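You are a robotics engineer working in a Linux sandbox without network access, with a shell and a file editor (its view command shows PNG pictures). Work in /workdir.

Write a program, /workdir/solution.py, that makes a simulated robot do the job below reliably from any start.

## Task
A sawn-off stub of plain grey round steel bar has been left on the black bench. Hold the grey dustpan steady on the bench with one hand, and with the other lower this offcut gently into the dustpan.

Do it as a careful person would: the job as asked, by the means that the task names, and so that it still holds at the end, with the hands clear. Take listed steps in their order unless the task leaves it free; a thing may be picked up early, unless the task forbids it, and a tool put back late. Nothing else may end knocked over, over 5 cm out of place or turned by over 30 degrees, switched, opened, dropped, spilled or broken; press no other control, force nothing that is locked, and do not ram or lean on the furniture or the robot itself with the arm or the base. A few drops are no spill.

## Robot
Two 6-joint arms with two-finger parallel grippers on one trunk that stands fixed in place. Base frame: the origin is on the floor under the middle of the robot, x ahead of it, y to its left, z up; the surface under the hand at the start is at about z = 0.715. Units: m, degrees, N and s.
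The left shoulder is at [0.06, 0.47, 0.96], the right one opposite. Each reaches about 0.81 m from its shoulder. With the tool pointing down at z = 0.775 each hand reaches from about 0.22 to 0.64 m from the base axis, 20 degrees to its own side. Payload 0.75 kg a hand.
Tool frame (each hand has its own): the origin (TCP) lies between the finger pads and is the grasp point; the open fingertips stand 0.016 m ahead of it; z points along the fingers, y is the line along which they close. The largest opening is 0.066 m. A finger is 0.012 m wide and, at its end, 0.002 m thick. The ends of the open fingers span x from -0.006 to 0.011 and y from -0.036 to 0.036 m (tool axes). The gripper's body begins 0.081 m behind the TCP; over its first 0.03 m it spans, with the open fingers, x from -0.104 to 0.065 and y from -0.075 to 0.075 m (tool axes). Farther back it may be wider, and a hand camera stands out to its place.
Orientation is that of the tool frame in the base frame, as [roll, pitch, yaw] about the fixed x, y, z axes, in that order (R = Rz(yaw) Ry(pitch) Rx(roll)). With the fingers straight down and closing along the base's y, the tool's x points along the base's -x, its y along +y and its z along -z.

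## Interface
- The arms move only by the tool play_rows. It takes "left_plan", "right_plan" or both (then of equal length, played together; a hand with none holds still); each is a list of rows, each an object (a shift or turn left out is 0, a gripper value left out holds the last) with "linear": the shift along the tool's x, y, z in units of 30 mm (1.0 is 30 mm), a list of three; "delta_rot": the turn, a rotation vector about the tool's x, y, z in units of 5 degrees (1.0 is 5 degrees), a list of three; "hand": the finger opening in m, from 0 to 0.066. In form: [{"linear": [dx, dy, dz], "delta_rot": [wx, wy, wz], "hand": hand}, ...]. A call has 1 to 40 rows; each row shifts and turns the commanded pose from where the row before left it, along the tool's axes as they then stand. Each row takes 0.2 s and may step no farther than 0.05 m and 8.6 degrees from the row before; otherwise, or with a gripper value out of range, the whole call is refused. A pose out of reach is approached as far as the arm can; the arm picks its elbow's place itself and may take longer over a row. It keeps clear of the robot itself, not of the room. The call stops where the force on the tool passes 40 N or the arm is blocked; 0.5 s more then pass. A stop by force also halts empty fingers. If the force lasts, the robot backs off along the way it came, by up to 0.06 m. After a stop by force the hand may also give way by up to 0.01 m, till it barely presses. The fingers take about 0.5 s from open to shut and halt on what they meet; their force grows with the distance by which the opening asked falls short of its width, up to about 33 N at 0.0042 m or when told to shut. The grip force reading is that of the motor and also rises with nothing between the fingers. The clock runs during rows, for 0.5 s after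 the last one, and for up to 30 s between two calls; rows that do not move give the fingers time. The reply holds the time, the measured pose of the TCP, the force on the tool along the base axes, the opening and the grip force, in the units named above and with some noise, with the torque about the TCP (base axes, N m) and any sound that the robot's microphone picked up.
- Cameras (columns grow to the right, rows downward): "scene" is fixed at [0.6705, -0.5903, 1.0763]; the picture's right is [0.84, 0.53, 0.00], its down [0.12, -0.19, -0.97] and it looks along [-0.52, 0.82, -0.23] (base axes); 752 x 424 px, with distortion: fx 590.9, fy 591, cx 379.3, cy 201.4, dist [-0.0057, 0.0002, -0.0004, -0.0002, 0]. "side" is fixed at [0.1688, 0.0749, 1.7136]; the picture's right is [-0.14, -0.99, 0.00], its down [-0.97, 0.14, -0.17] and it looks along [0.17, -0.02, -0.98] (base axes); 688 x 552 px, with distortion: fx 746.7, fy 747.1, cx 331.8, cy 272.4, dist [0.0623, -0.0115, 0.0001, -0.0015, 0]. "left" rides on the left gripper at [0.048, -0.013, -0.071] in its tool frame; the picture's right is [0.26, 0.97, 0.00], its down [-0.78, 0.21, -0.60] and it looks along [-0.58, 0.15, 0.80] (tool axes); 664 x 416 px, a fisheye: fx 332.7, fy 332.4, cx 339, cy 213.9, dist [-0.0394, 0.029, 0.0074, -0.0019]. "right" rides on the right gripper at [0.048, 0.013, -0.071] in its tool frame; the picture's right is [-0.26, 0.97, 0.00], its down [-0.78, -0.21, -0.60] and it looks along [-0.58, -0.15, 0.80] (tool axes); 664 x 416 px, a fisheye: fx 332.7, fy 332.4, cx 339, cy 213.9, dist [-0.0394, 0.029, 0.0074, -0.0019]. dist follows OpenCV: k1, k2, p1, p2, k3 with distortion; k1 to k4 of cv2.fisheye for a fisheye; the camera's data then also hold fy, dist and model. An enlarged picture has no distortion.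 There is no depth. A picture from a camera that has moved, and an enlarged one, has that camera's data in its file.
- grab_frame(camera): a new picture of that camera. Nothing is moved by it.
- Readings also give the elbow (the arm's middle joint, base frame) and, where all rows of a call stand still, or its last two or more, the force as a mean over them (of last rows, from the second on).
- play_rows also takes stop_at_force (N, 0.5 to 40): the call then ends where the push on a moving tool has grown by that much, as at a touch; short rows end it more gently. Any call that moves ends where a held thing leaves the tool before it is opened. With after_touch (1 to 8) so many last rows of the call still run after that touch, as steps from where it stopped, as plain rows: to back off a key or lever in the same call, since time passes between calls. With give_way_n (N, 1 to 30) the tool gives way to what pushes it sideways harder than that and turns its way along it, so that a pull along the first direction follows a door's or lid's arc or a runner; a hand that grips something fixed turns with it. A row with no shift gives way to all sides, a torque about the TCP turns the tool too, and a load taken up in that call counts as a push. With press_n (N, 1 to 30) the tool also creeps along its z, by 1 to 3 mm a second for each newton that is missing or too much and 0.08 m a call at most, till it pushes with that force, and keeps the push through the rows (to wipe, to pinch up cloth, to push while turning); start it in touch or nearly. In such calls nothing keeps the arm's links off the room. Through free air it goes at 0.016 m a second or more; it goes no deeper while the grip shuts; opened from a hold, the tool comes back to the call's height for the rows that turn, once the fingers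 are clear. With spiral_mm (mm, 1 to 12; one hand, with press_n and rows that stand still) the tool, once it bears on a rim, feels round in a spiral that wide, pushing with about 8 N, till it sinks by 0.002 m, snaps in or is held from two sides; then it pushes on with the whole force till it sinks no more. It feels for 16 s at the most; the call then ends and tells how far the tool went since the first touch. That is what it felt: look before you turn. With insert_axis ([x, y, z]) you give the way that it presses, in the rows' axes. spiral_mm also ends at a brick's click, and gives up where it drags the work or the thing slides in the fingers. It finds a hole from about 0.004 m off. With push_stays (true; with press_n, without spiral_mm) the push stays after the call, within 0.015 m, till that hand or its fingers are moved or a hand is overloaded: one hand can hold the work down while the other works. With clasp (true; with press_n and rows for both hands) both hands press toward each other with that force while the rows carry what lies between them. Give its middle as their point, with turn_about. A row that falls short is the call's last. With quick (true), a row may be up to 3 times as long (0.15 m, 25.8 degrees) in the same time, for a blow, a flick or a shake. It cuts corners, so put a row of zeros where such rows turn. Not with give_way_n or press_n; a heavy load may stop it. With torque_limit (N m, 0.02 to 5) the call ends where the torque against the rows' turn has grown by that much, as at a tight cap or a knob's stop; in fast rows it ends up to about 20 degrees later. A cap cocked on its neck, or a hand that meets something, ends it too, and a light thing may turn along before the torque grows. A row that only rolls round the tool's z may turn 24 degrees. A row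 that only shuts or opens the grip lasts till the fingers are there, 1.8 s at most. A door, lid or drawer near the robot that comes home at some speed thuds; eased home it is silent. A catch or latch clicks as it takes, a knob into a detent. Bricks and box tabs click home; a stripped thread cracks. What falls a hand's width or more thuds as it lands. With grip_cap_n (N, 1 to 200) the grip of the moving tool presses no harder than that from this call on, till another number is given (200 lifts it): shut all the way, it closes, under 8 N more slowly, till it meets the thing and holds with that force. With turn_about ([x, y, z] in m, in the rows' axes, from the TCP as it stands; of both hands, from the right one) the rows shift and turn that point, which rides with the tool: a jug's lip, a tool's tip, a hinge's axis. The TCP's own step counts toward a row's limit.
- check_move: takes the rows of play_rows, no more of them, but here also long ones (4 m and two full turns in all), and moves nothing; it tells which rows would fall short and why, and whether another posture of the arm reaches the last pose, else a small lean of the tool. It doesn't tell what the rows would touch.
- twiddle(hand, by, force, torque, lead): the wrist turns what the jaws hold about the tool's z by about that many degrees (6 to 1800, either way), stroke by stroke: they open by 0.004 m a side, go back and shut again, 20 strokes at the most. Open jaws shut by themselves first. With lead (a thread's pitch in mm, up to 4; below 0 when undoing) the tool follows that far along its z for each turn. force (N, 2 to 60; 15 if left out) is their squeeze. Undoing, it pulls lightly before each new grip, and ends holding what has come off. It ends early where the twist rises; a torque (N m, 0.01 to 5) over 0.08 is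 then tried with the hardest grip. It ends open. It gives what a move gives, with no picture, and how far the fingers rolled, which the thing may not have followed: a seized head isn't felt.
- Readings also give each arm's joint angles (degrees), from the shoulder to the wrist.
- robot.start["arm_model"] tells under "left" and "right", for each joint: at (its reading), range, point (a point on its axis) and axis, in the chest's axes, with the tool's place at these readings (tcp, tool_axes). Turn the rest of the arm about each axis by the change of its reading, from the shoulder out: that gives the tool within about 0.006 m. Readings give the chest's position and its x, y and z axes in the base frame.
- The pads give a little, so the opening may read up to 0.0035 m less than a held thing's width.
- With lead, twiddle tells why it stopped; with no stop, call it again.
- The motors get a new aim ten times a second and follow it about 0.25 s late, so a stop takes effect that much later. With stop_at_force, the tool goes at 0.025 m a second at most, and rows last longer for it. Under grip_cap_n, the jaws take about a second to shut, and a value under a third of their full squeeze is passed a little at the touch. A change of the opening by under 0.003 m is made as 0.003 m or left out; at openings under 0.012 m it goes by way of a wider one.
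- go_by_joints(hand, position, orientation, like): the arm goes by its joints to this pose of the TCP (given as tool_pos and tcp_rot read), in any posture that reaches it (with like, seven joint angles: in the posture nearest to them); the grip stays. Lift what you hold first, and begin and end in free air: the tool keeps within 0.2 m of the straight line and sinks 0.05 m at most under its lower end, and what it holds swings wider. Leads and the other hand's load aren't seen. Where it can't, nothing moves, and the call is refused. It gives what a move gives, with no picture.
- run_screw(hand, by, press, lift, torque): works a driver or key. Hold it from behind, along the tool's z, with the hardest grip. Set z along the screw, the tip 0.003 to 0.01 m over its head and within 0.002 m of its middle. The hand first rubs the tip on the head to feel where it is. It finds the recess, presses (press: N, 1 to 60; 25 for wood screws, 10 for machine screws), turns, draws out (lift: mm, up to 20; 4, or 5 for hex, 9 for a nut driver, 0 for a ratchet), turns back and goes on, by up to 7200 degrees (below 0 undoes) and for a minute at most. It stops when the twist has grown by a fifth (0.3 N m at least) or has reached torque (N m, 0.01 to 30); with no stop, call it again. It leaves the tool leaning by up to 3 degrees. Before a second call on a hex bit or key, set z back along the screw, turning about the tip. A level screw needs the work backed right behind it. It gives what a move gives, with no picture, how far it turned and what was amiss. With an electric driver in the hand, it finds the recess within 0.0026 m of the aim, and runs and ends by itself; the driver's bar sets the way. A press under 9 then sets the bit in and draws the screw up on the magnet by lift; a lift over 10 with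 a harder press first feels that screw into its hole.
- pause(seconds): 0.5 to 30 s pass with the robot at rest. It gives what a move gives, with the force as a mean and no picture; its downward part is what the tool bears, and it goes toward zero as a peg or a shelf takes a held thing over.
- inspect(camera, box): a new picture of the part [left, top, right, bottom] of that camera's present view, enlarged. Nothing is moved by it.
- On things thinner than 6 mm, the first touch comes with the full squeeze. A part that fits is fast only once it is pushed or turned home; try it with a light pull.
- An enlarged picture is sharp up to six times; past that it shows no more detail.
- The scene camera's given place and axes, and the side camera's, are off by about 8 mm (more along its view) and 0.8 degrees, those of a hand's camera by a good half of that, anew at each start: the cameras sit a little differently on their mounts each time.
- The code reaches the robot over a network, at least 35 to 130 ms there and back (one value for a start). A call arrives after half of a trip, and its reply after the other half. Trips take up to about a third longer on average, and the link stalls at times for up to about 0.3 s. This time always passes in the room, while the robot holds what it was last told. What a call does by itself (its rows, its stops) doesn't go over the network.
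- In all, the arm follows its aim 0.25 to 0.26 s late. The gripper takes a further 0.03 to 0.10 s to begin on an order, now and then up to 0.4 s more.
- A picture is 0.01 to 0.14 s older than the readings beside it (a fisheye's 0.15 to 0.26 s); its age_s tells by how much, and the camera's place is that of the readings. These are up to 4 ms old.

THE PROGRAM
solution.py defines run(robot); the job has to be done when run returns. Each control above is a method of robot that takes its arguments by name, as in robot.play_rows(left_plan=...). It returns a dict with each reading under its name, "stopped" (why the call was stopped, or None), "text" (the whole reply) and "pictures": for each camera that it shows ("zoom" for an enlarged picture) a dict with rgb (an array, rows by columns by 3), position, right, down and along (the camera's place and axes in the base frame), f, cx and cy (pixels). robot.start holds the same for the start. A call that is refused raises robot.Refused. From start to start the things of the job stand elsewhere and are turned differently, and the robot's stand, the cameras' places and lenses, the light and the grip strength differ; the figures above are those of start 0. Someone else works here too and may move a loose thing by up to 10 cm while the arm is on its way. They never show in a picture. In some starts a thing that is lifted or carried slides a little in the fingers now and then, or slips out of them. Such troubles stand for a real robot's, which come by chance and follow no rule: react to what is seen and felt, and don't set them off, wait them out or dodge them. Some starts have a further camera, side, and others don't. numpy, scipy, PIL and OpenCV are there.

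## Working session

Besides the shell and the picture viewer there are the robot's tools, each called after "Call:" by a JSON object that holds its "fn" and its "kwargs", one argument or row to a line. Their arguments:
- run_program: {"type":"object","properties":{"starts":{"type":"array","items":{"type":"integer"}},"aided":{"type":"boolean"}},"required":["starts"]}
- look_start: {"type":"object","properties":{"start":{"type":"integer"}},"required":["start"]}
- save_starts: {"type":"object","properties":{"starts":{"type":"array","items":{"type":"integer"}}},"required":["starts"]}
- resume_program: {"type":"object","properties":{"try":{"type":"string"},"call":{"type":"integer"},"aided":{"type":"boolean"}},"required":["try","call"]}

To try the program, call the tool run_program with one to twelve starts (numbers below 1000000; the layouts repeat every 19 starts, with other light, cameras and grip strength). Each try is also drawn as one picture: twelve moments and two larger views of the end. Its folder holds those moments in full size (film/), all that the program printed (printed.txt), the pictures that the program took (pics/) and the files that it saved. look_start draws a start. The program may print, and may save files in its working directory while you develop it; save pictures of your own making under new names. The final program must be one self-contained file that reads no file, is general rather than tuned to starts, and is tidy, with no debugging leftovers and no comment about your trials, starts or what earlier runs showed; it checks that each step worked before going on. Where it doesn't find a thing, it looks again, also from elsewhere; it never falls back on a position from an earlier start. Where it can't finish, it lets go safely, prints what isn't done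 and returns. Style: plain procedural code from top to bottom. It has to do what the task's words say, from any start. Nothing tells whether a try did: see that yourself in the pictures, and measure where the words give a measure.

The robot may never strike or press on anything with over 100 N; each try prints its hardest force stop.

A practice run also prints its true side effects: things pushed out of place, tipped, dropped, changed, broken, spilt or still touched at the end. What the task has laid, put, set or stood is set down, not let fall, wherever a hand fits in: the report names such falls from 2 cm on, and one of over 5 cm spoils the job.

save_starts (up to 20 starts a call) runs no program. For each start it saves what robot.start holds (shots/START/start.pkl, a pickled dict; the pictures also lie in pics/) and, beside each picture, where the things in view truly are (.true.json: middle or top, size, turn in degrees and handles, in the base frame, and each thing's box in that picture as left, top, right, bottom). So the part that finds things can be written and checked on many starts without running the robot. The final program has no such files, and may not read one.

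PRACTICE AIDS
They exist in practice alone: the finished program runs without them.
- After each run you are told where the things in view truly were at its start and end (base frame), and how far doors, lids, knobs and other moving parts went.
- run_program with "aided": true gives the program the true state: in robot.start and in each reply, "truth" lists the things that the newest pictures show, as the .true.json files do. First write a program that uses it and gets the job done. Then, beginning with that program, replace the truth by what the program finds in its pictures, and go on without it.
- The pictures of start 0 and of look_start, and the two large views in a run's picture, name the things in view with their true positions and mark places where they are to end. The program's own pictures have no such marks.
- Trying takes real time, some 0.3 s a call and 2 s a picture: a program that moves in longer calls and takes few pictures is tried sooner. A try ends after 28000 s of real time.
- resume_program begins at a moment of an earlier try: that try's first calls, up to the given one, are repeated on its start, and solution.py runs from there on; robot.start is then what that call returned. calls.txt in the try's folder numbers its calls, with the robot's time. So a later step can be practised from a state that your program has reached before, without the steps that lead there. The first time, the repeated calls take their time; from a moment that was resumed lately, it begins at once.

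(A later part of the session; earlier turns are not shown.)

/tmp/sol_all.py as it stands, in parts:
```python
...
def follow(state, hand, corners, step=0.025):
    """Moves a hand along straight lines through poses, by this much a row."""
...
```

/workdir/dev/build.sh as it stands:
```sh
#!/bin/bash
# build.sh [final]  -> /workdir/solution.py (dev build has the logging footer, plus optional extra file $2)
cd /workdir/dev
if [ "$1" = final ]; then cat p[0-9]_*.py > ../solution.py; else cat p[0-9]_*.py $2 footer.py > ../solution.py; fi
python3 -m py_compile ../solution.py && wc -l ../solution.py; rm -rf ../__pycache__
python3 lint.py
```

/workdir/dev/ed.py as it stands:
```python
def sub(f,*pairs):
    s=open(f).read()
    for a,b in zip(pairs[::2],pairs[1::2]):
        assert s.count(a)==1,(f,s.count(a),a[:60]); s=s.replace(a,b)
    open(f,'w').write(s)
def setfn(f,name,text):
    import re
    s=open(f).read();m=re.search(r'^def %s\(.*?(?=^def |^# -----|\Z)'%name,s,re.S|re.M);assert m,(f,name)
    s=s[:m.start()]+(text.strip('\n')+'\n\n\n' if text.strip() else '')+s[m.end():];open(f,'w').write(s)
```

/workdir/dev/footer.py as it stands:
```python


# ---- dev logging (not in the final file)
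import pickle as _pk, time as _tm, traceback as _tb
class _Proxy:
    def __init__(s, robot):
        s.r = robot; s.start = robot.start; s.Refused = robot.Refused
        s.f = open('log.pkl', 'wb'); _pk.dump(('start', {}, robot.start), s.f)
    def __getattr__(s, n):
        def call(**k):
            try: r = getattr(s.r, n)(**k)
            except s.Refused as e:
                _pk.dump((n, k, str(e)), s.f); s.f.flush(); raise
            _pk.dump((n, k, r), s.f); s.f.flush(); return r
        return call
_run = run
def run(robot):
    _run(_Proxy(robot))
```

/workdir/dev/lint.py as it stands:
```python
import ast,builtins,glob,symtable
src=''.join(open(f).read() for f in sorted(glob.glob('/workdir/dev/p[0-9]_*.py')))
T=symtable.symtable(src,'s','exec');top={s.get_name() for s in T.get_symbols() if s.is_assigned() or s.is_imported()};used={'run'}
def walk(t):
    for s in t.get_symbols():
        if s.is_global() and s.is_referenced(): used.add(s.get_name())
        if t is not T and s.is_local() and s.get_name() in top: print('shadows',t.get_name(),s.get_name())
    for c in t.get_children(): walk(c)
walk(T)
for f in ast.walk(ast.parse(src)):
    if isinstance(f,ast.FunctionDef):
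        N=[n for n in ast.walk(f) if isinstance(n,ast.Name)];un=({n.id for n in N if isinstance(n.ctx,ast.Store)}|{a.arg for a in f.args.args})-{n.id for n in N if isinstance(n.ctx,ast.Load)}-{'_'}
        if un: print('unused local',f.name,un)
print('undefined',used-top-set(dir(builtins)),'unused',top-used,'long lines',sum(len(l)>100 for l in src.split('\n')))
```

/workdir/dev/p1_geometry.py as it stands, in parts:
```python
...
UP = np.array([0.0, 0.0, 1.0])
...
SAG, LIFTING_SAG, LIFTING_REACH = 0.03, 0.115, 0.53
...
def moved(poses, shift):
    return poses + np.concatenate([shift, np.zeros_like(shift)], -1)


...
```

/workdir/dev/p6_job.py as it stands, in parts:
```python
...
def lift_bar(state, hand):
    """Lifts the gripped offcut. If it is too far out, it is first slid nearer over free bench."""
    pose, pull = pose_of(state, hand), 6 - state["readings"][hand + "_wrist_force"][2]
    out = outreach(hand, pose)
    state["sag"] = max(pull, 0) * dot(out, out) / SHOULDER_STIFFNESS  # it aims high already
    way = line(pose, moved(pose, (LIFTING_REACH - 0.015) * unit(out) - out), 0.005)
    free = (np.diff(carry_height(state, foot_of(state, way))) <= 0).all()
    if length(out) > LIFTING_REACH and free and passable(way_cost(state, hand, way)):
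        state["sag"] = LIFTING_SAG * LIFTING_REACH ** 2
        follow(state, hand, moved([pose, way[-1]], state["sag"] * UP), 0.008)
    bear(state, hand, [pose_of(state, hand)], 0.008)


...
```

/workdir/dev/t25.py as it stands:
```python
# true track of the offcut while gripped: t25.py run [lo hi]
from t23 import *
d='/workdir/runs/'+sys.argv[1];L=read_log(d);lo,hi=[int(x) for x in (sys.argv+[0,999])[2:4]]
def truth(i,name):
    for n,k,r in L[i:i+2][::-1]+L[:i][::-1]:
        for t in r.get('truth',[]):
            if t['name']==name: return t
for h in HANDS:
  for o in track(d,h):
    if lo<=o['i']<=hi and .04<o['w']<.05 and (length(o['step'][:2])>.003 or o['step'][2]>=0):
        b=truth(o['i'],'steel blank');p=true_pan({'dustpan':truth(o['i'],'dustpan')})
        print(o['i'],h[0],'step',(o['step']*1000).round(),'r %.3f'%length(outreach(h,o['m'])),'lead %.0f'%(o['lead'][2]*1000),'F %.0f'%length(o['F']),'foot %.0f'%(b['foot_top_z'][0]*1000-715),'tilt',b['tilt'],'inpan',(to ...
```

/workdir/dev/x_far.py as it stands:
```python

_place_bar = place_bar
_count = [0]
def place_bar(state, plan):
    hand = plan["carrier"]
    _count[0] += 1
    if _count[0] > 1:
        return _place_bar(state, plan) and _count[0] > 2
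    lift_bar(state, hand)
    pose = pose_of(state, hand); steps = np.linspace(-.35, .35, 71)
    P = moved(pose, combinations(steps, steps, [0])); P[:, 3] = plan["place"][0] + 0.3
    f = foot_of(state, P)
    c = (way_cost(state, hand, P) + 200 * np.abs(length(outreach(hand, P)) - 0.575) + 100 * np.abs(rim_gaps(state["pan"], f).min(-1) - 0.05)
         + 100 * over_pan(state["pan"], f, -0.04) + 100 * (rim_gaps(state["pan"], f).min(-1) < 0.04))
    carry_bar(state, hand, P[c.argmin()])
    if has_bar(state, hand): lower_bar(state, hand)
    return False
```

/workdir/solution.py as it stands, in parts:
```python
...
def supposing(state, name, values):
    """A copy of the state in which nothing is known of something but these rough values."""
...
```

```bash
cd /workdir/dev; export OMP_NUM_THREADS=1; python3 brief.py '018_*'; for s in 43 23 31 38 32; do echo == $s; python3 t25.py 018_start$s; done
```

```text
018_start23  pan dz0 t0 [-1. -1.  0.] bar zmax 48 tmax 3 end [55. 60.] 0 l25.2/10N r44.4/33N
018_start29  pan dz0 t0 [-1.  0.  0.] bar zmax 69 tmax 1 end [42. 59.] 0 l2.7/11N r44.1/22N
018_start31  pan dz0 t0 [0. 1. 0.] bar zmax 58 tmax 5 end [24. 37.] 0 l2.8/14N r44.4/33N r43.8/33N
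018_start32  pan dz0 t0 [-1.  0.  0.] bar zmax 73 tmax 1 end [29. 33.] 0 l3.0/12N r44.4/22N
018_start34  pan dz0 t0 [1. 0. 0.] bar zmax 67 tmax 3 end [12. 22.] 0 l2.7/14N r44.5/33N
018_start37  pan dz0 t0 [-1. -1.  0.] bar zmax 49 tmax 4 end [48. 46.] 1 l2.9/14N r44.5/34N
018_start38  pan dz0 t0 [-1.  0.  0.] bar zmax 31 tmax 4 end [ 75. -59.] 0 l25.2/9N r44.4/33N [40  the held thing left the tool] r43.7/33N
018_start39  pan dz0 t0 [ 0. -2.  0.] bar zmax 74 tmax 1 end [29. -1.] 0 l2.8/14N r44.2/33N
018_start43  pan dz0 t0 [-1. -1.  0.] bar zmax 62 tmax 3 end [65. -3.] 1 l2.9/14N r44.5/33N
== 43
49 r step [0. 0. 0.] r 0.414 lead -5 F 7 foot 29 tilt 3 inpan [-269.  -22.] 
50 r step [ 0.  1. 53.] r 0.402 lead 16 F 20 foot 30 tilt 3 inpan [-269.  -22.] 
52 r step [85. 79.  6.] r 0.521 lead 5 F 20 foot 48 tilt 1 inpan [-194. -116.] 
54 r step [-34. 118.  21.] r 0.586 lead 9 F 22 foot 62 tilt 2 inpan [-81. -87.] 
56 r step [-62.  93.  -1.] r 0.634 lead 11 F 26 foot 57 tilt 2 inpan [ 13. -33.] 
58 r step [-36.  49. -27.] r 0.665 lead 11 F 21 foot 27 tilt 1 inpan [63. -2.] 
== 23
49 r step [0. 0. 0.] r 0.378 lead -6 F 12 foot 29 tilt 2 inpan [-10. 444.] 
50 r step [ 0.  1. 50.] r 0.373 lead 12 F 23 foot 29 tilt 2 inpan [-10. 444.] 
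52 r step [-45.  26. -14.] r 0.363 lead -1 F 13 foot 28 tilt 1 inpan [ 33. 425.] 
54 r step [ -3. 117.   2.] r 0.454 lead -0 F 12 foot 27 tilt 2 inpan [ 47. 312.] 
56 r step [-19. 115.   4.] r 0.549 lead 4 F 20 foot 23 tilt 3 inpan [ 70. 203.] 
58 r step [ -3. 113.  33.] r 0.653 lead 10 F 28 foot 48 tilt 3 inpan [78. 93.] 
60 r step [ 24.  27. -11.] r 0.686 lead 12 F 30 foot 36 tilt 1 inpan [55. 64.] 
== 31
31 r step [0. 0. 0.] r 0.365 lead -7 F 13 foot 5 tilt 1 inpan [-207.  280.] 
32 r step [ 0.  1. 45.] r 0.360 lead 10 F 23 foot 5 tilt 1 inpan [-207.  280.] 
60 r step [0. 0. 0.] r 0.365 lead -7 F 7 foot 23 tilt 3 inpan [-206.  281.] 
61 r step [ 1.  1. 44.] r 0.357 lead 13 F 24 foot 23 tilt 3 inpan [-206.  281.] 
63 r step [ 45. 101.  -2.] r 0.465 lead 1 F 17 foot 25 tilt 3 inpan [-167.  180.] 
65 r step [22. 48.  5.] r 0.516 lead 2 F 15 foot 29 tilt 3 inpan [-146.  131.] 
67 r step [-15. 102.  41.] r 0.601 lead 6 F 22 foot 58 tilt 4 inpan [-69.  67.] 
69 r step [-47.  81.  -3.] r 0.658 lead 10 F 27 foot 51 tilt 4 inpan [21. 41.] 
== 38
37 r step [0. 0. 0.] r 0.481 lead -5 F 17 foot 28 tilt 2 inpan [ 184. -210.] 
38 r step [-0.  0. 56.] r 0.475 lead 21 F 20 foot 28 tilt 2 inpan [ 184. -210.] 
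55 r step [0. 0. 0.] r 0.516 lead -6 F 18 foot 30 tilt 2 inpan [ 177. -174.] 
56 r step [ 0. -0. 60.] r 0.509 lead 23 F 25 foot 30 tilt 2 inpan [ 177. -174.] 
58 r step [ 27.  66. -12.] r 0.579 lead 7 F 22 foot 28 tilt 4 inpan [ 153. -108.] 
60 r step [-29.  88.   7.] r 0.639 lead 9 F 27 foot 31 tilt 4 inpan [ 78. -61.] 
== 32
37 r step [0. 0. 0.] r 0.243 lead 3 F 5 foot 30 tilt 1 inpan [-67. 230.] 
38 r step [-1. -1. 35.] r 0.241 lead 8 F 21 foot 30 tilt 0 inpan [-67. 230.] 
40 r step [ 34. 103.  37.] r 0.345 lead 3 F 17 foot 73 tilt 1 inpan [ -8. 141.] 
42 r step [ 39.  84. -27.] r 0.435 lead 5 F 18 foot 44 tilt 1 inpan [32. 61.] 
44 r step [23.  9.  8.] r 0.455 lead 6 F 18 foot 50 tilt 0 inpan [28. 39.] 
```

View /workdir/runs/018_start31/film.png

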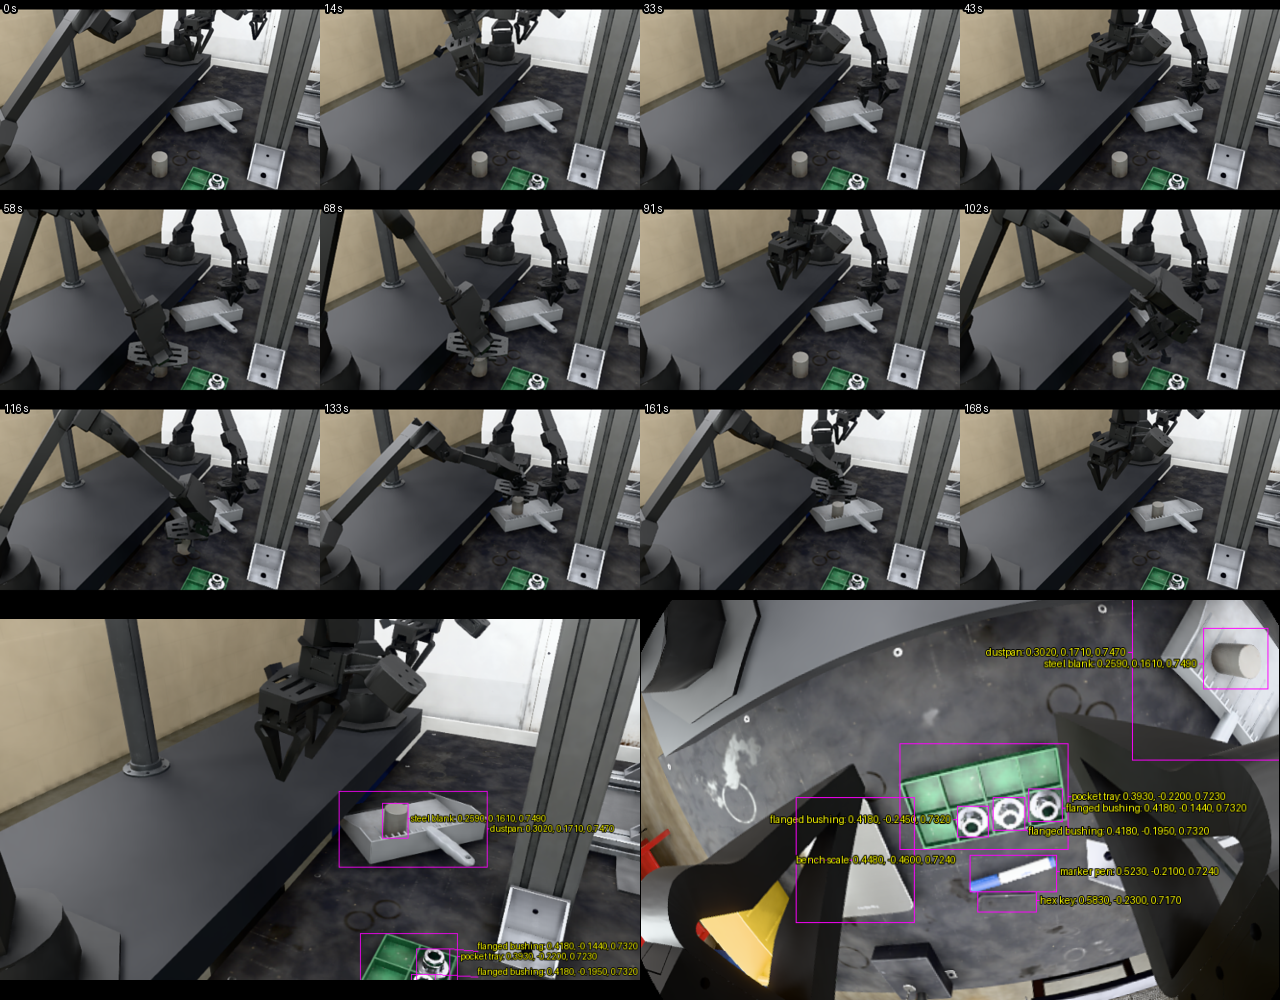

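```bash
cd /workdir/dev; sed -i 's/return _place_bar(state, plan) and _count\[0\] > 2/return _place_bar(state, plan)/' x_far.py; ./build.sh dev x_far.py
```

```text
1390 ../solution.py
undefined set() unused set() long lines 1
```

Call:
{"fn": "run_program", "kwargs": {
  "starts": [10,12,0],
  "aided": true
}}

```text
start 10: the program ran to its end; ended at 217 s after 120 calls; force stops 0; side effects: none; picture: runs/019_start10/film.png
truly, at the start (base frame, m): dustpan middle [0.382, 0.124, 0.747], turned 113.0 degrees; steel blank middle [0.307, -0.176, 0.745], turned 81.0 degrees; flanged bushing middle [0.479, -0.144, 0.732], turned -90.0 degrees; flanged bushing middle [0.479, -0.195, 0.732], turned -50.0 degrees; pocket tray middle [0.454, -0.22, 0.723], turned -90.0 degrees; flanged bushing middle [0.479, -0.245, 0.732], turned -10.0 degrees; marker pen middle [0.584, -0.21, 0.724], turned -82.0 degrees; hex key middle [0.644, -0.23, 0.717], turned -102.0 degrees
truly, at the end (base frame, m): dustpan middle [0.38, 0.123, 0.747], turned 112.0 degrees; steel blank middle [0.313, 0.141, 0.749], turned 61.0 degrees; pocket tray middle [0.454, -0.22, 0.723], turned -90.0 degrees; flanged bushing middle [0.479, -0.195, 0.732], turned -50.0 degrees; flanged bushing middle [0.479, -0.245, 0.732], turned -10.0 degrees; flanged bushing middle [0.479, -0.144, 0.732], turned -90.0 degrees
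truly, parts that move: bench scale tare button slides from 0 (shut) to 2 (open) mm: -0 at the start, -0 to -0 on the way, -0 at the end
A move was stopped in row 7 (right hand): the held thing left the tool
Setback: the offcut was not lowered into the dustpan.
A move was stopped in row 10 (right hand): the held thing left the tool
Setback: the offcut was not lowered into the dustpan.
A move was stopped in row 13 (right hand): the held thing left the tool
Setback: the offcut was not lowered into the dustpan.
Done: the offcut was lowered into the dustpan and is seen there.

start 12: the program ran to its end; ended at 179 s after 106 calls; force stops 1, the hardest at 40 N; side effects: none; picture: runs/019_start12/film.png
truly, at the start (base frame, m): dustpan middle [0.302, 0.17, 0.747], turned 136.0 degrees; steel blank middle [0.257, -0.167, 0.745], turned 64.0 degrees; flanged bushing middle [0.418, -0.144, 0.732], turned -90.0 degrees; flanged bushing middle [0.418, -0.195, 0.732], turned -50.0 degrees; pocket tray middle [0.393, -0.22, 0.723], turned -90.0 degrees; flanged bushing middle [0.418, -0.245, 0.732], turned -10.0 degrees; marker pen middle [0.523, -0.21, 0.724], turned -82.0 degrees; hex key middle [0.583, -0.23, 0.717], turned -102.0 degrees; drip mat middle [0.655, 0.442, 0.718], its own corners [[0.599, 0.562, 0.72], [0.601, 0.321, 0.718], [0.712, 0.324, 0.718], [0.707, 0.562, 0.72]], 98% lying open
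truly, at the end (base frame, m): dustpan middle [0.303, 0.17, 0.747], turned 137.0 degrees; steel blank middle [0.257, 0.157, 0.749], turned 72.0 degrees; pocket tray middle [0.393, -0.22, 0.723], turned -90.0 degrees; flanged bushing middle [0.418, -0.195, 0.732], turned -50.0 degrees; flanged bushing middle [0.418, -0.245, 0.732], turned -10.0 degrees; flanged bushing middle [0.418, -0.144, 0.732], turned -90.0 degrees; marker pen middle [0.523, -0.21, 0.724], turned -82.0 degrees; bench scale middle [0.448, -0.46, 0.724], turned -90.0 degrees; bench scale tare button middle [0.362, -0.515, 0.734], slid to -0.0 (shut 0.0, open 0.002); hex key middle [0.583, -0.23, 0.717], turned -102.0 degrees
truly, parts that move: bench scale tare button slides from 0 (shut) to 2 (open) mm: -0 at the start, -0 to -0 on the way, -0 at the end
Setback: the offcut was not lowered into the dustpan.
A move was stopped in row 7 (right hand): the force on the tool passed its limit at 40 N (the readings are from after the stop)
Done: the offcut was lowered into the dustpan and is seen there.

start 0: the program ran to its end; ended at 182 s after 115 calls; force stops 0; side effects: none; picture: runs/019_start0/film.png
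truly, at the start (base frame, m): dustpan middle [0.353, 0.185, 0.747], turned -43.0 degrees; steel blank middle [0.346, -0.089, 0.745], turned -3.0 degrees; flanged bushing middle [0.484, -0.144, 0.732], turned -90.0 degrees; flanged bushing middle [0.484, -0.195, 0.732], turned -50.0 degrees; pocket tray middle [0.459, -0.22, 0.723], turned -90.0 degrees; flanged bushing middle [0.484, -0.245, 0.732], turned -10.0 degrees; marker pen middle [0.589, -0.21, 0.724], turned -82.0 degrees; hex key middle [0.649, -0.23, 0.717], turned -102.0 degrees
truly, at the end (base frame, m): dustpan middle [0.353, 0.182, 0.747], turned -44.0 degrees; steel blank middle [0.362, 0.124, 0.749], turned 105.0 degrees; pocket tray middle [0.459, -0.22, 0.723], turned -90.0 degrees; flanged bushing middle [0.484, -0.195, 0.732], turned -50.0 degrees; flanged bushing middle [0.484, -0.245, 0.732], turned -10.0 degrees; flanged bushing middle [0.484, -0.144, 0.732], turned -90.0 degrees
truly, parts that move: bench scale tare button slides from 0 (shut) to 2 (open) mm: -0 at the start, -0 to -0 on the way, -0 at the end
Setback: the offcut was not gripped.
Setback: the offcut was not lowered into the dustpan.
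Done: the offcut was lowered into the dustpan and is seen there.
```

```bash
cd /workdir/dev; export OMP_NUM_THREADS=1; ./build.sh final; python3 brief.py '019_*'; for s in 10 12 0; do echo == $s; python3 t25.py 019_start$s; done
```

```text
1355 ../solution.py
undefined set() unused set() long lines 1
019_start0  pan dz1 t0 [ 0. -3. -1.] bar zmax 33 tmax 1 end [ 47. -35.] 1 l25.4/10N r44.3/33N r44.3/32N
019_start10  pan dz0 t0 [-2. -1. -1.] bar zmax 70 tmax 3 end [42. 55.] 0 l2.8/14N r44.0/33N [37  the held thing left the tool] r44.5/33N [58  the held thing left the tool] r44.0/33N [76  the held thing left the tool] r44.0/33N
019_start12  pan dz0 t0 [1. 0. 1.] bar zmax 83 tmax 3 end [25. 41.] 0 l2.7/14N r44.4/33N r44.4/32N [74  the force on the tool passed its limit at 40 N (the readings are from after the stop)]
== 10
34 r step [0. 0. 0.] r 0.386 lead -6 F 11 foot 25 tilt 2 inpan [-252.  186.] 
35 r step [ 0.  1. 47.] r 0.380 lead 14 F 22 foot 26 tilt 2 inpan [-252.  186.] 
55 r step [0. 0. 0.] r 0.418 lead -6 F 6 foot 21 tilt 3 inpan [-229.  166.] 
56 r step [ 1.  1. 49.] r 0.408 lead 19 F 20 foot 21 tilt 3 inpan [-229.  166.] 
73 r step [0. 0. 0.] r 0.441 lead -5 F 13 foot 26 tilt 3 inpan [-213.  149.] 
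74 r step [ 0. -0. 52.] r 0.433 lead 20 F 22 foot 26 tilt 3 inpan [-213.  149.] 
90 r step [0. 0. 0.] r 0.527 lead -5 F 9 foot 32 tilt 3 inpan [-125.  107.] 
91 r step [ 0.  1. 68.] r 0.517 lead 28 F 23 foot 32 tilt 3 inpan [-125.  107.] 
93 r step [-15. 104.  17.] r 0.603 lead 7 F 20 foot 70 tilt 1 inpan [-25.  77.] 
95 r step [ -8.  66. -27.] r 0.663 lead 10 F 29 foot 40 tilt 0 inpan [39. 57.] 
== 12
31 r step [0. 0. 0.] r 0.366 lead -6 F 10 foot 28 tilt 2 inpan [-198.  281.] 
32 r step [ 0.  1. 45.] r 0.361 lead 10 F 24 foot 28 tilt 2 inpan [-198.  281.] 
34 r step [ 42. 106.  -7.] r 0.473 lead 1 F 16 foot 30 tilt 1 inpan [-158.  174.] 
36 r step [ 26. 104.  26.] r 0.576 lead 6 F 23 foot 50 tilt 2 inpan [-108.   81.] 
73 r step [0. 0. 0.] r 0.578 lead 17 F 10 foot 0 tilt 2 inpan [-110.   92.] 
74 r step [-30. -55.  31.] r 0.565 lead 47 F 19 foot 53 tilt 3 inpan [-98.  36.] STOP
75 r step [28. 52. 60.] r 0.622 lead 6 F 25 foot 53 tilt 3 inpan [-98.  36.] 
77 r step [ 7. 13. 33.] r 0.636 lead 9 F 28 foot 83 tilt 3 inpan [-95.  22.] 
79 r step [-84.  47. -16.] r 0.649 lead 4 F 6 foot 73 tilt 1 inpan [-1. 40.] 
81 r step [-18.  17. -21.] r 0.655 lead 9 F 26 foot 46 tilt 1 inpan [22. 45.] 
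== 0
55 r step [0. 0. 0.] r 0.542 lead 6 F 9 foot 26 tilt 0 inpan [ 213. -108.] 
56 r step [18. 21. 30.] r 0.565 lead 10 F 16 foot 26 tilt 0 inpan [ 212. -108.] 
58 r step [12. 21.  4.] r 0.587 lead 8 F 16 foot 30 tilt 1 inpan [206. -88.] 
60 r step [-4. -4. -1.] r 0.584 lead 6 F 14 foot 29 tilt 1 inpan [206. -93.] 
87 r step [0. 0. 0.] r 0.581 lead -5 F 20 foot 20 tilt 1 inpan [204. -80.] 
88 r step [12. 14. 39.] r 0.592 lead 14 F 24 foot 20 tilt 1 inpan [204. -80.] 
90 r step [-33.  91.  10.] r 0.647 lead 10 F 25 foot 33 tilt 1 inpan [120. -36.] 
92 r step [-52.  49.  -2.] r 0.664 lead 10 F 20 foot 29 tilt 0 inpan [ 48. -37.] 
```

```bash
cd /workdir/dev; cat > /tmp/e.py <<'E'
import sys; sys.path.insert(0,'/workdir/dev')
from ed import *
sub('p6_job.py','''        state["sag"] = LIFTING_SAG * LIFTING_REACH ** 2
        follow(state, hand, moved([pose, way[-1]], state["sag"] * UP), 0.008)
''','''        sag = LIFTING_SAG * LIFTING_REACH ** 2
        through = follow(state, hand, moved([pose, way[-1]], (sag - state["sag"]) * UP), 0.008)
        state["sag"] = sag if through else 0.0
''')
E
python3 /tmp/e.py; ./build.sh final; awk 'length>100{print FILENAME": "FNR": "$0}' p?_*.py; cat p2_pictures.py p3_things.py
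```

```text
1356 ../solution.py
undefined set() unused set() long lines 1
p6_job.py: 76:     trials = [supposing(state, "load", state["load"] + slide * down) for slide in np.arange(5) * 0.008]
# ---------------------------------------------------------------- outlines

def straight_edges(edges):
    """Points along edges given as (start, end, bright side, count), each with the step to the
    next one and its bright side."""
    parts = []
    for start, end, bright, count in edges:
        step = np.subtract(end, start) / count
        points = start + (np.arange(count)[:, None] + 0.5) * step
        parts.append(np.broadcast_arrays(points, step, bright))
    return np.concatenate(parts, 1)


def finger_edges(side, opening):
    """The three straight edges of a finger's outline (tool frame), each with the way out of it."""
    corners = np.array([[0.0157, 0.0150, -0.0170], [0.0092, 0.0010, 0.0160],
                        [0.0101, -0.0007, 0.0160], [-0.0005, -0.0007, 0.0160],
                        [-0.0160, 0.0033, -0.0288]])
    corners[:, 1] = side * (corners[:, 1] + opening / 2)
    return [(corners[0], corners[1], (1, side, 0)), (corners[2], corners[3], (0, -side, 1)),
            (corners[3], corners[4], (-1, -side, 0))]


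def behind_walls(points, eye):
    """Whether the dustpan's walls hide points from the eye, all in the dustpan's frame."""
    hidden = np.zeros(len(points), bool)
    for axis, wall in ((0, PAN_BACK), (1, -PAN_HALF), (1, PAN_HALF)):
        share = (wall - points[:, axis]) / (eye[axis] - points[:, axis] + 1e-9)
        x, y, z = (points + share[:, None] * (eye - points)).T
        hidden |= ((share > 0) & (share < 1) & (np.abs(wall - points[:, axis]) > 0.002)
                   & (z < wall_height(x)) & (x > PAN_BACK - 0.001) & (np.abs(y) < PAN_HALF + 0.001))
    return hidden


def pan_outline(eye):
    """The dustpan's edges as they are seen from a point in its own frame."""
    lip = [(PAN_FLOOR_END, y, PAN_FLOOR) for y in (-0.116, 0.116)]
    edges, facing = [(*lip, (-1, 0, 0), 22)], [True]
    behind = PAN_BACK - eye[0] > 0.2 * eye[2]
    for side in (-1, 1):
        y, inward = side * PAN_HALF, (0, -side, 0)
        beside = side * eye[1] - PAN_HALF > 0.2 * eye[2]
        corner, foot = (PAN_BACK, y, PAN_RIM), (PAN_BACK + 0.001, y - side * 0.001, 0)
        flank = side * HANDLE_RADIUS * unit(np.cross(HANDLE_END - HANDLE_ROOT, eye - HANDLE_ROOT))
        edges += [(corner, (PAN_KNEE, y, PAN_RIM), inward, 6),
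                  ((PAN_KNEE, y, PAN_RIM), (PAN_WALL_END, y, PAN_FLOOR), inward, 16),
                  (foot, (PAN_WALL_END, foot[1], 0), (0, -side, 1), 16),
                  (corner, (PAN_BACK, side * 0.018, PAN_RIM), (1, 0, 0), 10),
                  (foot, (foot[0], side * 0.03, 0), (1, 0, 1), 6),
                  (foot, corner, (1, -side, 0), 3),
                  (HANDLE_ROOT + flank, HANDLE_END + flank, -flank, 14)]
        facing += [True, not beside, beside, True, behind, beside != behind, True]
    points, steps, bright = straight_edges(edges)
    facing = np.repeat(facing, [edge[3] for edge in edges])
    return points, steps, bright, facing & ~behind_walls(points, eye)


def bar_outline(bars, eye, count=36):
    """The two rims and the two flanks of offcuts as they are seen from a point."""
    middle, axis = bars[..., None, :3], unit(bars[..., None, 3:])
    first = unit(np.cross(axis, [0.5, 0.5, 0.7]))
    angles = np.arange(count)[:, None] * 2 * np.pi / count
    spokes = np.cos(angles) * first + np.sin(angles) * np.cross(axis, first)
    along = dot(eye - middle, axis)
    aside = eye - middle - along[..., None] * axis
    cosine = np.minimum(BAR_RADIUS / length(aside)[..., None], 1)
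    spaced = np.linspace(-0.43, 0.43, count // 3)[:, None] * BAR_LENGTH
    parts = []
    for end in (-1, 1):
        face_seen, flank_seen = end * along > BAR_LENGTH / 2, dot(spokes, aside) > BAR_RADIUS
        facing = (face_seen != flank_seen) | face_seen & (end * axis[..., 2] > 0.7)
        out = cosine * unit(aside) + end * np.sqrt(1 - cosine ** 2) * np.cross(axis, unit(aside))
        parts += [(middle + end * BAR_LENGTH / 2 * axis + BAR_RADIUS * spokes,
                   np.cross(axis, spokes) * BAR_RADIUS * angles[1], -spokes, facing[..., None]),
                  (middle + BAR_RADIUS * out + spaced * axis,
                   axis * 3 * BAR_LENGTH / count, -out, cosine < 0.8)]
    parts = [np.broadcast_arrays(*part) for part in parts]
    points, steps, inward, facing = np.concatenate(parts, -2)
    return points, steps, inward, facing[..., 0] > 0


def outline(state, view, thing):
    """Points on a thing's edges (base frame), their steps, their bright sides, and which of them
    face the camera."""
    if thing == "bar":
        points, steps, inward, facing = bar_outline(state["bar"], view["position"])
        hidden = behind_walls(to_pan(state["pan"], points), to_pan(state["pan"], view["position"]))
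        return points, steps, inward, facing & ~hidden
    if thing == "load":
        return bar_outline(held_bar(state["load"], *view["tool"]), view["position"])
    if thing == "pan":
        origin, axes = from_pan(state["pan"], [0, 0, 0]), turn(state["pan"][2] * UP)
        points, steps, bright, facing = pan_outline(to_pan(state["pan"], view["position"]))
    else:
        origin, axes = view["tool"]
        points, steps, bright = straight_edges([(*edge, 12) for side in (-1, 1)
                                                for edge in finger_edges(side, OPEN)])
        facing = np.ones(len(points), bool)
    return origin + points @ axes.T, steps @ axes.T, bright @ axes.T, facing


# ---------------------------------------------------------------- pictures

def project(view, points):
    """Pixels of points; those that the lens cannot show fall far outside the picture."""
    local = (points - view["position"]) @ view["axes"].T
    x, y, z = local[..., 0], local[..., 1], local[..., 2]
    k = view["dist"]
    off_axis = np.hypot(x, y) + 1e-12
    angle = np.arctan2(off_axis, z)
    if view["fisheye"]:
        a2 = angle ** 2
        scale = angle * (1 + a2 * (k[0] + a2 * (k[1] + a2 * (k[2] + a2 * k[3])))) / off_axis
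        u, v = x * scale, y * scale
    else:
        u, v = x / np.maximum(z, 1e-3), y / np.maximum(z, 1e-3)
        r2 = u * u + v * v
        scale = 1 + r2 * (k[0] + r2 * (k[1] + r2 * k[4]))
        u, v = (u * scale + 2 * k[2] * u * v + k[3] * (r2 + 2 * u * u),
                v * scale + 2 * k[3] * u * v + k[2] * (r2 + 2 * v * v))
    pixels = np.stack([u, v], -1) * view["focal"] + view["centre"]
    return np.where((angle < 1.08)[..., None], pixels, -1000.0)


def pixel_rays(view, pixels):
    lens = np.diag(np.r_[view["focal"], 1.0])
    lens[:2, 2] = view["centre"]
    undistort = cv2.fisheye.undistortPoints if view["fisheye"] else cv2.undistortPoints
    flat = undistort(pixels.reshape(-1, 1, 2).astype(float), lens, view["dist"]).reshape(-1, 2)
    return unit(np.c_[flat, np.ones(len(flat))] @ view["axes"])


def sample(image, pixels):
    """Values of an image at a list or a grid of pixels; zero outside of it."""
    grid = pixels.reshape(-1, pixels.shape[-2], 2).astype(np.float32)
    values = cv2.remap(image, grid, None, cv2.INTER_LINEAR)
    return values.reshape(pixels.shape[:-1] + image.shape[2:])


def shows(view, pixels):
    return sample(view["clear"], pixels) > 0.99


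def placed(state, view):
    """The view with its camera, and the tool that it rides on, where they are believed to be."""
    position, axes = view["given"]
    shift, twist = (state[view["camera"] + " camera"] + state["picture"]).reshape(2, 3) @ axes
    position, axes = position + shift, axes @ turn(twist).T
    if view["camera"] not in HANDS:
        return dict(view, position=position, axes=axes)
    tool = true_tool(view["reading"], state[view["camera"] + " arm"])
    rotation = tool[1] @ view["reading"][1].T
    return dict(view, position=tool[0] + rotation @ (position - view["reading"][0]),
                axes=axes @ rotation.T, tool=tool)


def without_robot(state, view):
    """The view with the robot's arms, fingers and deck masked out."""
    height, width = view["grey"].shape
    grid = np.stack(np.meshgrid(np.arange(1.5, width, 4), np.arange(1.5, height, 4)), -1)
    rays, eye = pixel_rays(view, grid), view["position"]
    hidden = rays @ view["axes"][2] < np.cos(1.05)
    near, far = np.sort([(DECK_LOW - eye) / (rays + 1e-9), (DECK_HIGH - eye) / (rays + 1e-9)], 0)
    hidden |= np.maximum(near.max(1), 0) < far.min(1)
    for hand in HANDS:
        if view["camera"] != hand:
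            balls = arm_balls(hand, pose_of(state, hand), opening_of(state, hand)) - eye
            grazing = np.sqrt(np.maximum(dot(balls, balls) - ARM_RADII ** 2, 0))
            hidden |= (rays @ balls.T > grazing).any(1)
            continue
        position, axes = view["tool"]
        lens = (eye - position) @ axes
        for side in (-1, 1):
            inside = np.ones(len(rays), bool)
            for start, end, outward in finger_edges(side, opening_of(state, hand)):
                normal = unit(np.cross(start - lens, end - lens))
                inside &= rays @ (axes @ normal) * np.sign(normal @ outward) < 0.012
            hidden |= inside
    clear = (~hidden).reshape(grid.shape[:2]).astype(np.float32)
    return dict(view, clear=np.pad(cv2.resize(clear, (width, height))[3:-3, 3:-3], 3))


def without_bar(state, view, thing):
    """The view with the offcut, on the bench ("bar") or in the hand ("load"), masked out."""
    view = placed(state, view)
    pixels = project(view, outline(state, view, thing)[0])
    pixels = pixels[pixels[:, 0] > -1000].astype(np.int32)
    if len(pixels) < 3:
        return view
    clear = cv2.fillConvexPoly(view["clear"].copy(), cv2.convexHull(pixels), 0)
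    return dict(view, clear=cv2.polylines(clear, [cv2.convexHull(pixels)], True, 0, 12))


def view_of(state, camera, picture):
    """Makes a picture ready for use. Open fingers in it tell how its camera is mounted."""
    rgb = np.asarray(picture["rgb"], np.float32)
    view = {"camera": camera, "rgb": rgb, "grey": cv2.GaussianBlur(rgb.mean(2), (0, 0), 0.8),
            "clear": np.ones(rgb.shape[:2], np.float32),
            "given": (np.array(picture["position"]),
                      np.array([picture["right"], picture["down"], picture["along"]])),
            "focal": np.array([picture["f"], picture.get("fy", picture["f"])]),
            "centre": np.array([picture["cx"], picture["cy"]]),
            "dist": np.array(picture.get("dist", np.zeros(5)), float),
            "fisheye": picture.get("model") == "fisheye"}
    if camera in HANDS:
        view["reading"] = read_tool(state["readings"], camera)
        if opening_of(state, camera) > OPEN - 0.0005:
            observe(state, view, "fingers")
    return without_robot(state, placed(state, view))


# ---------------------------------------------------------------- learning from pictures

def slots(name):
    return 6 * list(DOUBTS).index(name) + np.arange(6)


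def loosen(state, name, doubt):
    """Allows for a change of about this size in what is believed of something."""
    added = np.zeros(len(state["covariance"]))
    added[slots(name)] = np.square(doubt) + 1e-12
    state["covariance"] = state["covariance"] + np.diag(added)


def supposing(state, name, values):
    """A copy of the state in which nothing is known of something but these rough values."""
    kept = np.ones(len(state["covariance"]))
    kept[slots(name)] = 0
    state = {**state, name: np.array(values)}
    state["covariance"] = state["covariance"] * np.outer(kept, kept)
    loosen(state, name, DOUBTS[name])
    return state


def edges_near(view, pixels, normals, reach, either_way):
    """The clearest steps from bright to dark along each normal: how far off, and how clear."""
    offsets = np.arange(-int(reach) - 2.0, int(reach) + 3.0)
    probes = pixels[:, None] + normals[:, None] * offsets[:, None]
    across = (normals[:, ::-1] * [1, -1])[:, None]
    grey = sum(sample(view["grey"], probes + k * across) for k in (-1.5, 0, 1.5)) / 3
    drop = grey[:, :-2] - grey[:, 2:]
    drop = np.abs(drop) if either_way else drop
    before, here, after = drop[:, :-2], drop[:, 1:-1], drop[:, 2:]
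    contrast = here / (np.minimum(grey[:, 2:-2], 60 if either_way else 255) + 15)
    peak = (here >= before) & (here > after) & (contrast > 0.04) & shows(view, probes[:, 2:-2])
    fine = np.where(peak, 0.5 * (before - after) / np.minimum(before - 2 * here + after, -1e-6), 0)
    clearness = np.where(peak, contrast ** 2 / (contrast ** 2 + 0.01), 0)
    best = np.argsort(-clearness, 1)[:, :6]
    return np.take_along_axis(offsets[2:-2] + fine, best, 1), np.take_along_axis(clearness, best, 1)


def snap(slopes, offsets, clearness, start, tries, reaches):
    """Pulls several tries at a change of values from start onto the edges, ever more closely.
    Returns the best change, and how much of the outline it brings onto an edge."""
    for reach in reaches:
        pull = clearness * np.exp(-0.5 * ((offsets - (tries @ slopes.T)[..., None]) / reach) ** 2)
        match, aims = pull.max(-1), offsets[np.arange(len(offsets)), pull.argmax(-1)]
        weighted = slopes.T * match[:, None] / (2 * reach) ** 2
        information = weighted @ slopes + np.eye(len(start))
        tries = np.linalg.solve(information, weighted @ aims[..., None] - start[:, None])[..., 0]
    best = np.argmax(match.sum(1) - 0.3 * dot(start + tries, start + tries))
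    return tries[best], match[best].sum(), information[best]


def observe(state, view, thing):
    """Fits a thing's outline to a view and, if it matches, corrects all that is believed by it,
    as a Kalman filter does. Returns how well the view bears the thing out, from 0 to 1."""
    def believing(change):
        return {**state, **dict(zip(DOUBTS, (mean + gain @ change).reshape(-1, 6)))}

    def drawn(change):
        camera = placed(believing(change), view)
        points, steps, bright, facing = outline(believing(change), camera, thing)
        pixels = project(camera, points)
        ahead, inside = project(camera, points + 1e-4 * np.array([steps, bright]))
        return pixels, (ahead - pixels) * 1e4, inside - pixels, facing

    names = (thing, view["camera"] + " camera", view["camera"] + " arm", "picture")
    used = np.concatenate([slots(name) for name in names if name in DOUBTS])
    mean, covariance = np.concatenate([state[name] for name in DOUBTS]), state["covariance"]
    gain = np.linalg.solve(np.linalg.cholesky(covariance[np.ix_(used, used)]), covariance[used]).T
    change, random = np.zeros(len(used)), np.random.default_rng(0)
    for scatter, count in ((1.2, 60), (0.4, 20), (0.0, 1)):
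        pixels, steps, inward, facing = drawn(change)
        normals = unit(steps)[:, ::-1] * [1, -1]
        normals *= -np.sign(dot(inward, normals))[:, None]
        weights = facing * shows(view, pixels) * np.minimum(length(steps) / 4, 1)
        slopes = np.array([dot(drawn(change + nudge)[0] - pixels, normals) * 100 * (weights > 0)
                           for nudge in np.eye(len(used)) / 100]).T
        doubt = min(scatter * np.sqrt(weights @ dot(slopes, slopes) / (weights.sum() + 1e-9)), 30)
        offsets, clearness = edges_near(view, pixels, normals, 2.5 * doubt + 6,
                                        either_way=thing in ("bar", "load"))
        sizes = np.linspace(0, scatter ** 4, count)[:, None] ** 0.25
        step, matched, information = snap(
            slopes, offsets, clearness * weights[:, None], change,
            sizes * random.normal(size=(count, len(used))),
            np.geomspace(0.35 * doubt + 2.5, 0.05 * doubt + 1.5, 8))
        change = change + step
    match, in_sight = matched / max(weights.sum(), 12), np.count_nonzero(weights) / facing.sum()
    if match < 0.5 or change @ change > 36:
        return 0.0
    learnt = gain @ (np.eye(len(used)) - np.linalg.inv(information)) @ gain.T
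    state.update(believing(change), covariance=covariance - learnt)
    state.update(supposing(state, "picture", np.zeros(6)))
    return (2 * match - 1) * in_sight


# ---------------------------------------------------------------- searching

def bench_grid(cell, height):
    xs, ys = np.arange(AREA[0], AREA[1], cell), np.arange(AREA[2], AREA[3], cell)
    return np.stack(np.meshgrid(xs, ys, [BENCH + height], indexing="ij"), -1)[:, :, 0]


def slope_map(view, cell, height):
    """Seen from above at this height: which way the picture gets brighter, up to length 1."""
    pixels = project(view, bench_grid(cell, height))
    light = np.log(sample(view["grey"], pixels) + 15)
    slope = np.stack([ndimage.gaussian_filter(light, 1.2, order) for order in ((1, 0), (0, 1))])
    clear = ndimage.binary_erosion(shows(view, pixels), iterations=2)
    return slope * clear / (np.hypot(*slope) + 0.06)


def outline_score(slopes, cell, points, inward):
    """For each place on the bench, how well an outline set down there follows the slopes."""
    score = np.zeros(slopes[0].shape[1:], np.float32)
    rows, columns = score.shape
    for slope, (i, j), way in zip(slopes, np.round(points[:, :2] / cell).astype(int), inward):
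        source = slope[:, max(i, 0):rows + min(i, 0), max(j, 0):columns + min(j, 0)]
        score[max(-i, 0):rows + min(-i, 0), max(-j, 0):columns + min(-j, 0)] += (
            float(way[0]) * source[0] + float(way[1]) * source[1])
    return score / len(points)


def pan_guesses(views):
    """The likeliest places of the dustpan, each with the views in the order of their support."""
    cell, yaws = 0.006, np.radians(np.arange(0, 360, 5))
    heights = np.array([PAN_FLOOR, PAN_RIM / 2, PAN_RIM])
    points, _, inward, facing = pan_outline(UP)
    points, inward = points[facing][::2], unit(inward[facing][::2])
    levels = np.abs(points[:, 2:] - heights).argmin(1)
    scores = []
    for view in views:
        maps = [slope_map(view, cell, height) for height in heights]
        scores.append(np.stack([
            outline_score([maps[level] for level in levels], cell,
                          points @ turn(yaw * UP).T, inward @ turn(yaw * UP).T) for yaw in yaws]))
    joint = sum(ndimage.maximum_filter(score, (3, 9, 9), mode="wrap") ** 2 for score in scores)
    joint = ndimage.uniform_filter(joint, 3, mode="wrap")
    guesses = []
    for _ in range(3):
        near = np.zeros(joint.shape, bool)
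        near.flat[joint.argmax()] = True
        near = ndimage.maximum_filter(near, (5, 13, 13), mode="wrap")
        order = np.argsort([-score[near].max() for score in scores])
        for first, best in enumerate(order):
            k, i, j = np.unravel_index(np.where(near, scores[best], -1).argmax(), joint.shape)
            guesses.append(([AREA[0] + i * cell, AREA[2] + j * cell, yaws[k], 0, 0, 0],
                            [views[n] for n in np.roll(order, -first)]))
        joint[near] = 0
    return guesses


def plain_grey(view, points):
    """Whether a view shows a plain grey, much paler than the bench, at these points."""
    bench = project(view, bench_grid(0.02, 0.0))
    bench = np.percentile(np.r_[50, sample(view["grey"], bench)[shows(view, bench)]], 30)
    pixels, patch = project(view, points), np.ones((7, 7))
    red, green, blue = np.moveaxis(sample(cv2.blur(view["rgb"], patch.shape), pixels), -1, 0)
    uneven = sample(cv2.dilate(view["grey"], patch) - cv2.erode(view["grey"], patch), pixels)
    grey = (red + blue) / 2
    return (shows(view, pixels) & (grey > 1.5 * bench) & (uneven < 0.35 * grey)
            & (np.abs(green - grey) < 0.09 * grey) & (np.abs(red - blue) < 0.33 * grey))


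def pale_floor(state, view):
    """Whether a view shows mostly plain grey where the dustpan's floor is believed to be."""
    floor = combinations(np.linspace(-0.02, 0.11, 6), np.linspace(-0.1, 0.1, 9), [PAN_FLOOR])
    view, floor = placed(state, view), from_pan(state["pan"], floor)
    return plain_grey(view, floor).sum() > 0.4 * shows(view, project(view, floor)).sum()


def find_pan(state, views):
    """Searches the bench for the dustpan. Tells whether it was found. A held one is taken to be
    where it was gripped, unless the views clearly show it elsewhere."""
    best, found = 0.35, None
    if state["hold"]:
        found = dict(state)
        best += sum(observe(found, view, "pan") for view in views)
    for guess, ranked in pan_guesses([placed(state, view) for view in views]):
        trial = supposing(state, "pan", guess)
        support = sum(observe(trial, view, "pan") * pale_floor(trial, view) for view in ranked)
        if support > best:
            best, found = support, trial
        if best > SURE:
            break
    state.update(found or {})
    return found is not None


def bar_scores(view, bars):
    """How well the outlines of offcuts in these poses run along a view's edges."""
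    light = cv2.GaussianBlur(np.log(view["grey"] + 15), (0, 0), 1.5)
    slope = np.dstack([cv2.Sobel(light, -1, 1, 0), cv2.Sobel(light, -1, 0, 1)]) / 8
    slope *= (view["clear"] / (length(slope) + 0.015))[..., None]
    points, steps, _, facing = bar_outline(bars, view["position"], 15)
    pixels = project(view, points)
    way, slope = unit(project(view, points + 0.01 * steps) - pixels), sample(slope, pixels)
    fit = np.abs(dot(slope, way[..., ::-1] * [1, -1])) - np.abs(dot(slope, way))
    return (fit * facing).sum(-1) / facing.sum(-1)


def bar_guesses(views, pan, axes):
    """The likeliest poses of the offcut, with one of these axes, on the bench or in the dustpan."""
    height = half_height(np.r_[0, 0, 0, axes[0]])
    places = bench_grid(0.004, height)
    places[over_pan(pan, places, 0.0), 2] += PAN_FLOOR
    free = ((length(places[..., :2]) < REACH)
            & (rim_gaps(pan, places).min(-1) > BAR_RADIUS - 0.012))
    scores = np.zeros((len(views), len(axes)) + places.shape[:2])
    for view, score in zip(views, scores):
        likely = plain_grey(view, places + height * UP) & free
        for k, axis in enumerate(axes if likely.any() else []):
            bars = np.hstack(np.broadcast_arrays(places[likely], axis))
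            score[k][likely] = bar_scores(view, bars)
    joint = (ndimage.maximum_filter(scores.clip(0), (1, 1, 5, 5)) ** 2).sum(0) * scores.max(0)
    guesses = []
    for _ in range(4):
        k, i, j = np.unravel_index(joint.argmax(), joint.shape)
        ranked = [views[n] for n in np.argsort(-scores[:, k, i, j])]
        guesses.append((np.r_[places[i, j], axes[k]], ranked))
        joint[:, length(places - places[i, j]) < 0.02] = 0
    return guesses


def find_bar(state, views):
    """Searches for the offcut, standing or else lying. Tells whether it was found."""
    views = [placed(state, view) for view in views]
    lying = [turn(yaw * UP)[0] for yaw in np.radians(np.arange(0, 180, 15))]
    best, found = 0.35, None
    for axes, handicap in (([UP], 0.0), (lying, 0.2)):
        for guess, ranked in bar_guesses(views, state["pan"], axes):
            trial = supposing(state, "bar", guess)
            loosen(trial, "bar", np.r_[0, 0, 0, 0.15, 0.15, 0] * (axes is lying))
            body = guess[:3] + np.outer([0, 1], half_height(guess) * UP)
            ranked = [view for view in ranked if plain_grey(view, body).any()]
            support = sum(observe(trial, view, "bar") for view in ranked)
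            if support - handicap > best:
                best, found = support - handicap, trial
        if best > SURE:
            break
    state.update(found or {})
    return found is not None


# ---------------------------------------------------------------- obstacles

def distance_map(filled):
    if not filled.any():
        return np.ones(filled.shape)
    return ndimage.distance_transform_edt(~filled) * MAP_CELL


def map_value(grid, points):
    cells = np.round((points[..., :2] - [AREA[0], AREA[2]]) / MAP_CELL).astype(int)
    cells = np.clip(cells, 0, np.array(grid.shape) - 1)
    return grid[cells[..., 0], cells[..., 1]]


def find_clutter(views, pan, bar):
    """A map of the distance to other things that are paler or more coloured than the bench."""
    places = bench_grid(MAP_CELL, 0.015)
    odd, seen = 0, 0
    for view in views:
        pixels = project(view, places)
        clear, colour = shows(view, pixels), sample(view["rgb"], pixels)
        if clear.sum() > 1000:
            grey = colour.mean(-1)
            bench = np.median(colour[clear & (grey <= np.percentile(grey[clear], 70))], 0)
            ratio = (colour + 10) / (bench + 10)
            odd = odd + (clear & ((ratio.min(-1) > 1.7) | (ratio.max(-1) > 1.4 * ratio.min(-1))))
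            seen = seen + clear
    filled = ndimage.uniform_filter(odd / np.maximum(seen, 1.0), 5) > 0.5
    known = over_pan(pan, places, -0.025) | (length(places - bar[:3]) < 0.06)
    return distance_map(filled & ~known)


def upright_edges(view, cell):
    """For each place on the bench: whether the view shows a long upright edge over it, and
    whether it shows the space over it at all."""
    light = np.log(view["grey"] + 15)
    gx, gy = cv2.Sobel(light, -1, 1, 0) / 8, cv2.Sobel(light, -1, 0, 1) / 8
    tensor = cv2.GaussianBlur(np.dstack([gx * gx, gx * gy, gy * gy]), (0, 0), 2.0)
    lined, seen = 0, 0
    for height in np.arange(0.02, 0.30, 0.02):
        points = bench_grid(cell, height)
        pixels = project(view, points)
        u, v = np.moveaxis(unit(project(view, points + 1e-3 * UP) - pixels), -1, 0)
        xx, xy, yy = np.moveaxis(sample(tensor, pixels), -1, 0)
        along = xx * u * u + 2 * xy * u * v + yy * v * v
        clear = shows(view, pixels)
        lined = lined + (clear & (along < 0.08 * (xx + yy)) & (xx + yy > 1e-4))
        seen = seen + clear
    return (seen >= 6) & (lined >= 0.75 * seen), seen >= 6


def find_tall(views):
    """A map of the distance to the nearest tall thing, as two or more views agree on it."""
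    agree, deny = 0, False
    for view in views:
        lined, seen = upright_edges(view, MAP_CELL)
        distance = distance_map(lined)
        agree = agree + (distance < TALL_MARGIN)
        deny = deny | (ndimage.binary_erosion(seen, iterations=4) & (distance > 0.035))
    off_deck = bench_grid(MAP_CELL, 0)[..., 0] > DECK_HIGH[0] + 0.08
    patches, _ = ndimage.label((agree >= 2) & ~deny & off_deck)
    large = np.bincount(patches.ravel()) * MAP_CELL ** 2 > 0.003
    return distance_map(large[patches] & (patches > 0))
```

```bash
cd /workdir/dev; cat > /tmp/e.py <<'E'
import sys; sys.path.insert(0,'/workdir/dev')
from ed import *
sub('p6_job.py','''    trials = [supposing(state, "load", state["load"] + slide * down) for slide in np.arange(5) * 0.008]
''','''    trials = [supposing(state, "load", state["load"] + slide * down)
              for slide in np.linspace(0, 0.032, 5)]
''')
E
python3 /tmp/e.py; ./build.sh final; cp ../solution.py final_v1.py
```

```text
1357 ../solution.py
undefined set() unused set() long lines 0
```

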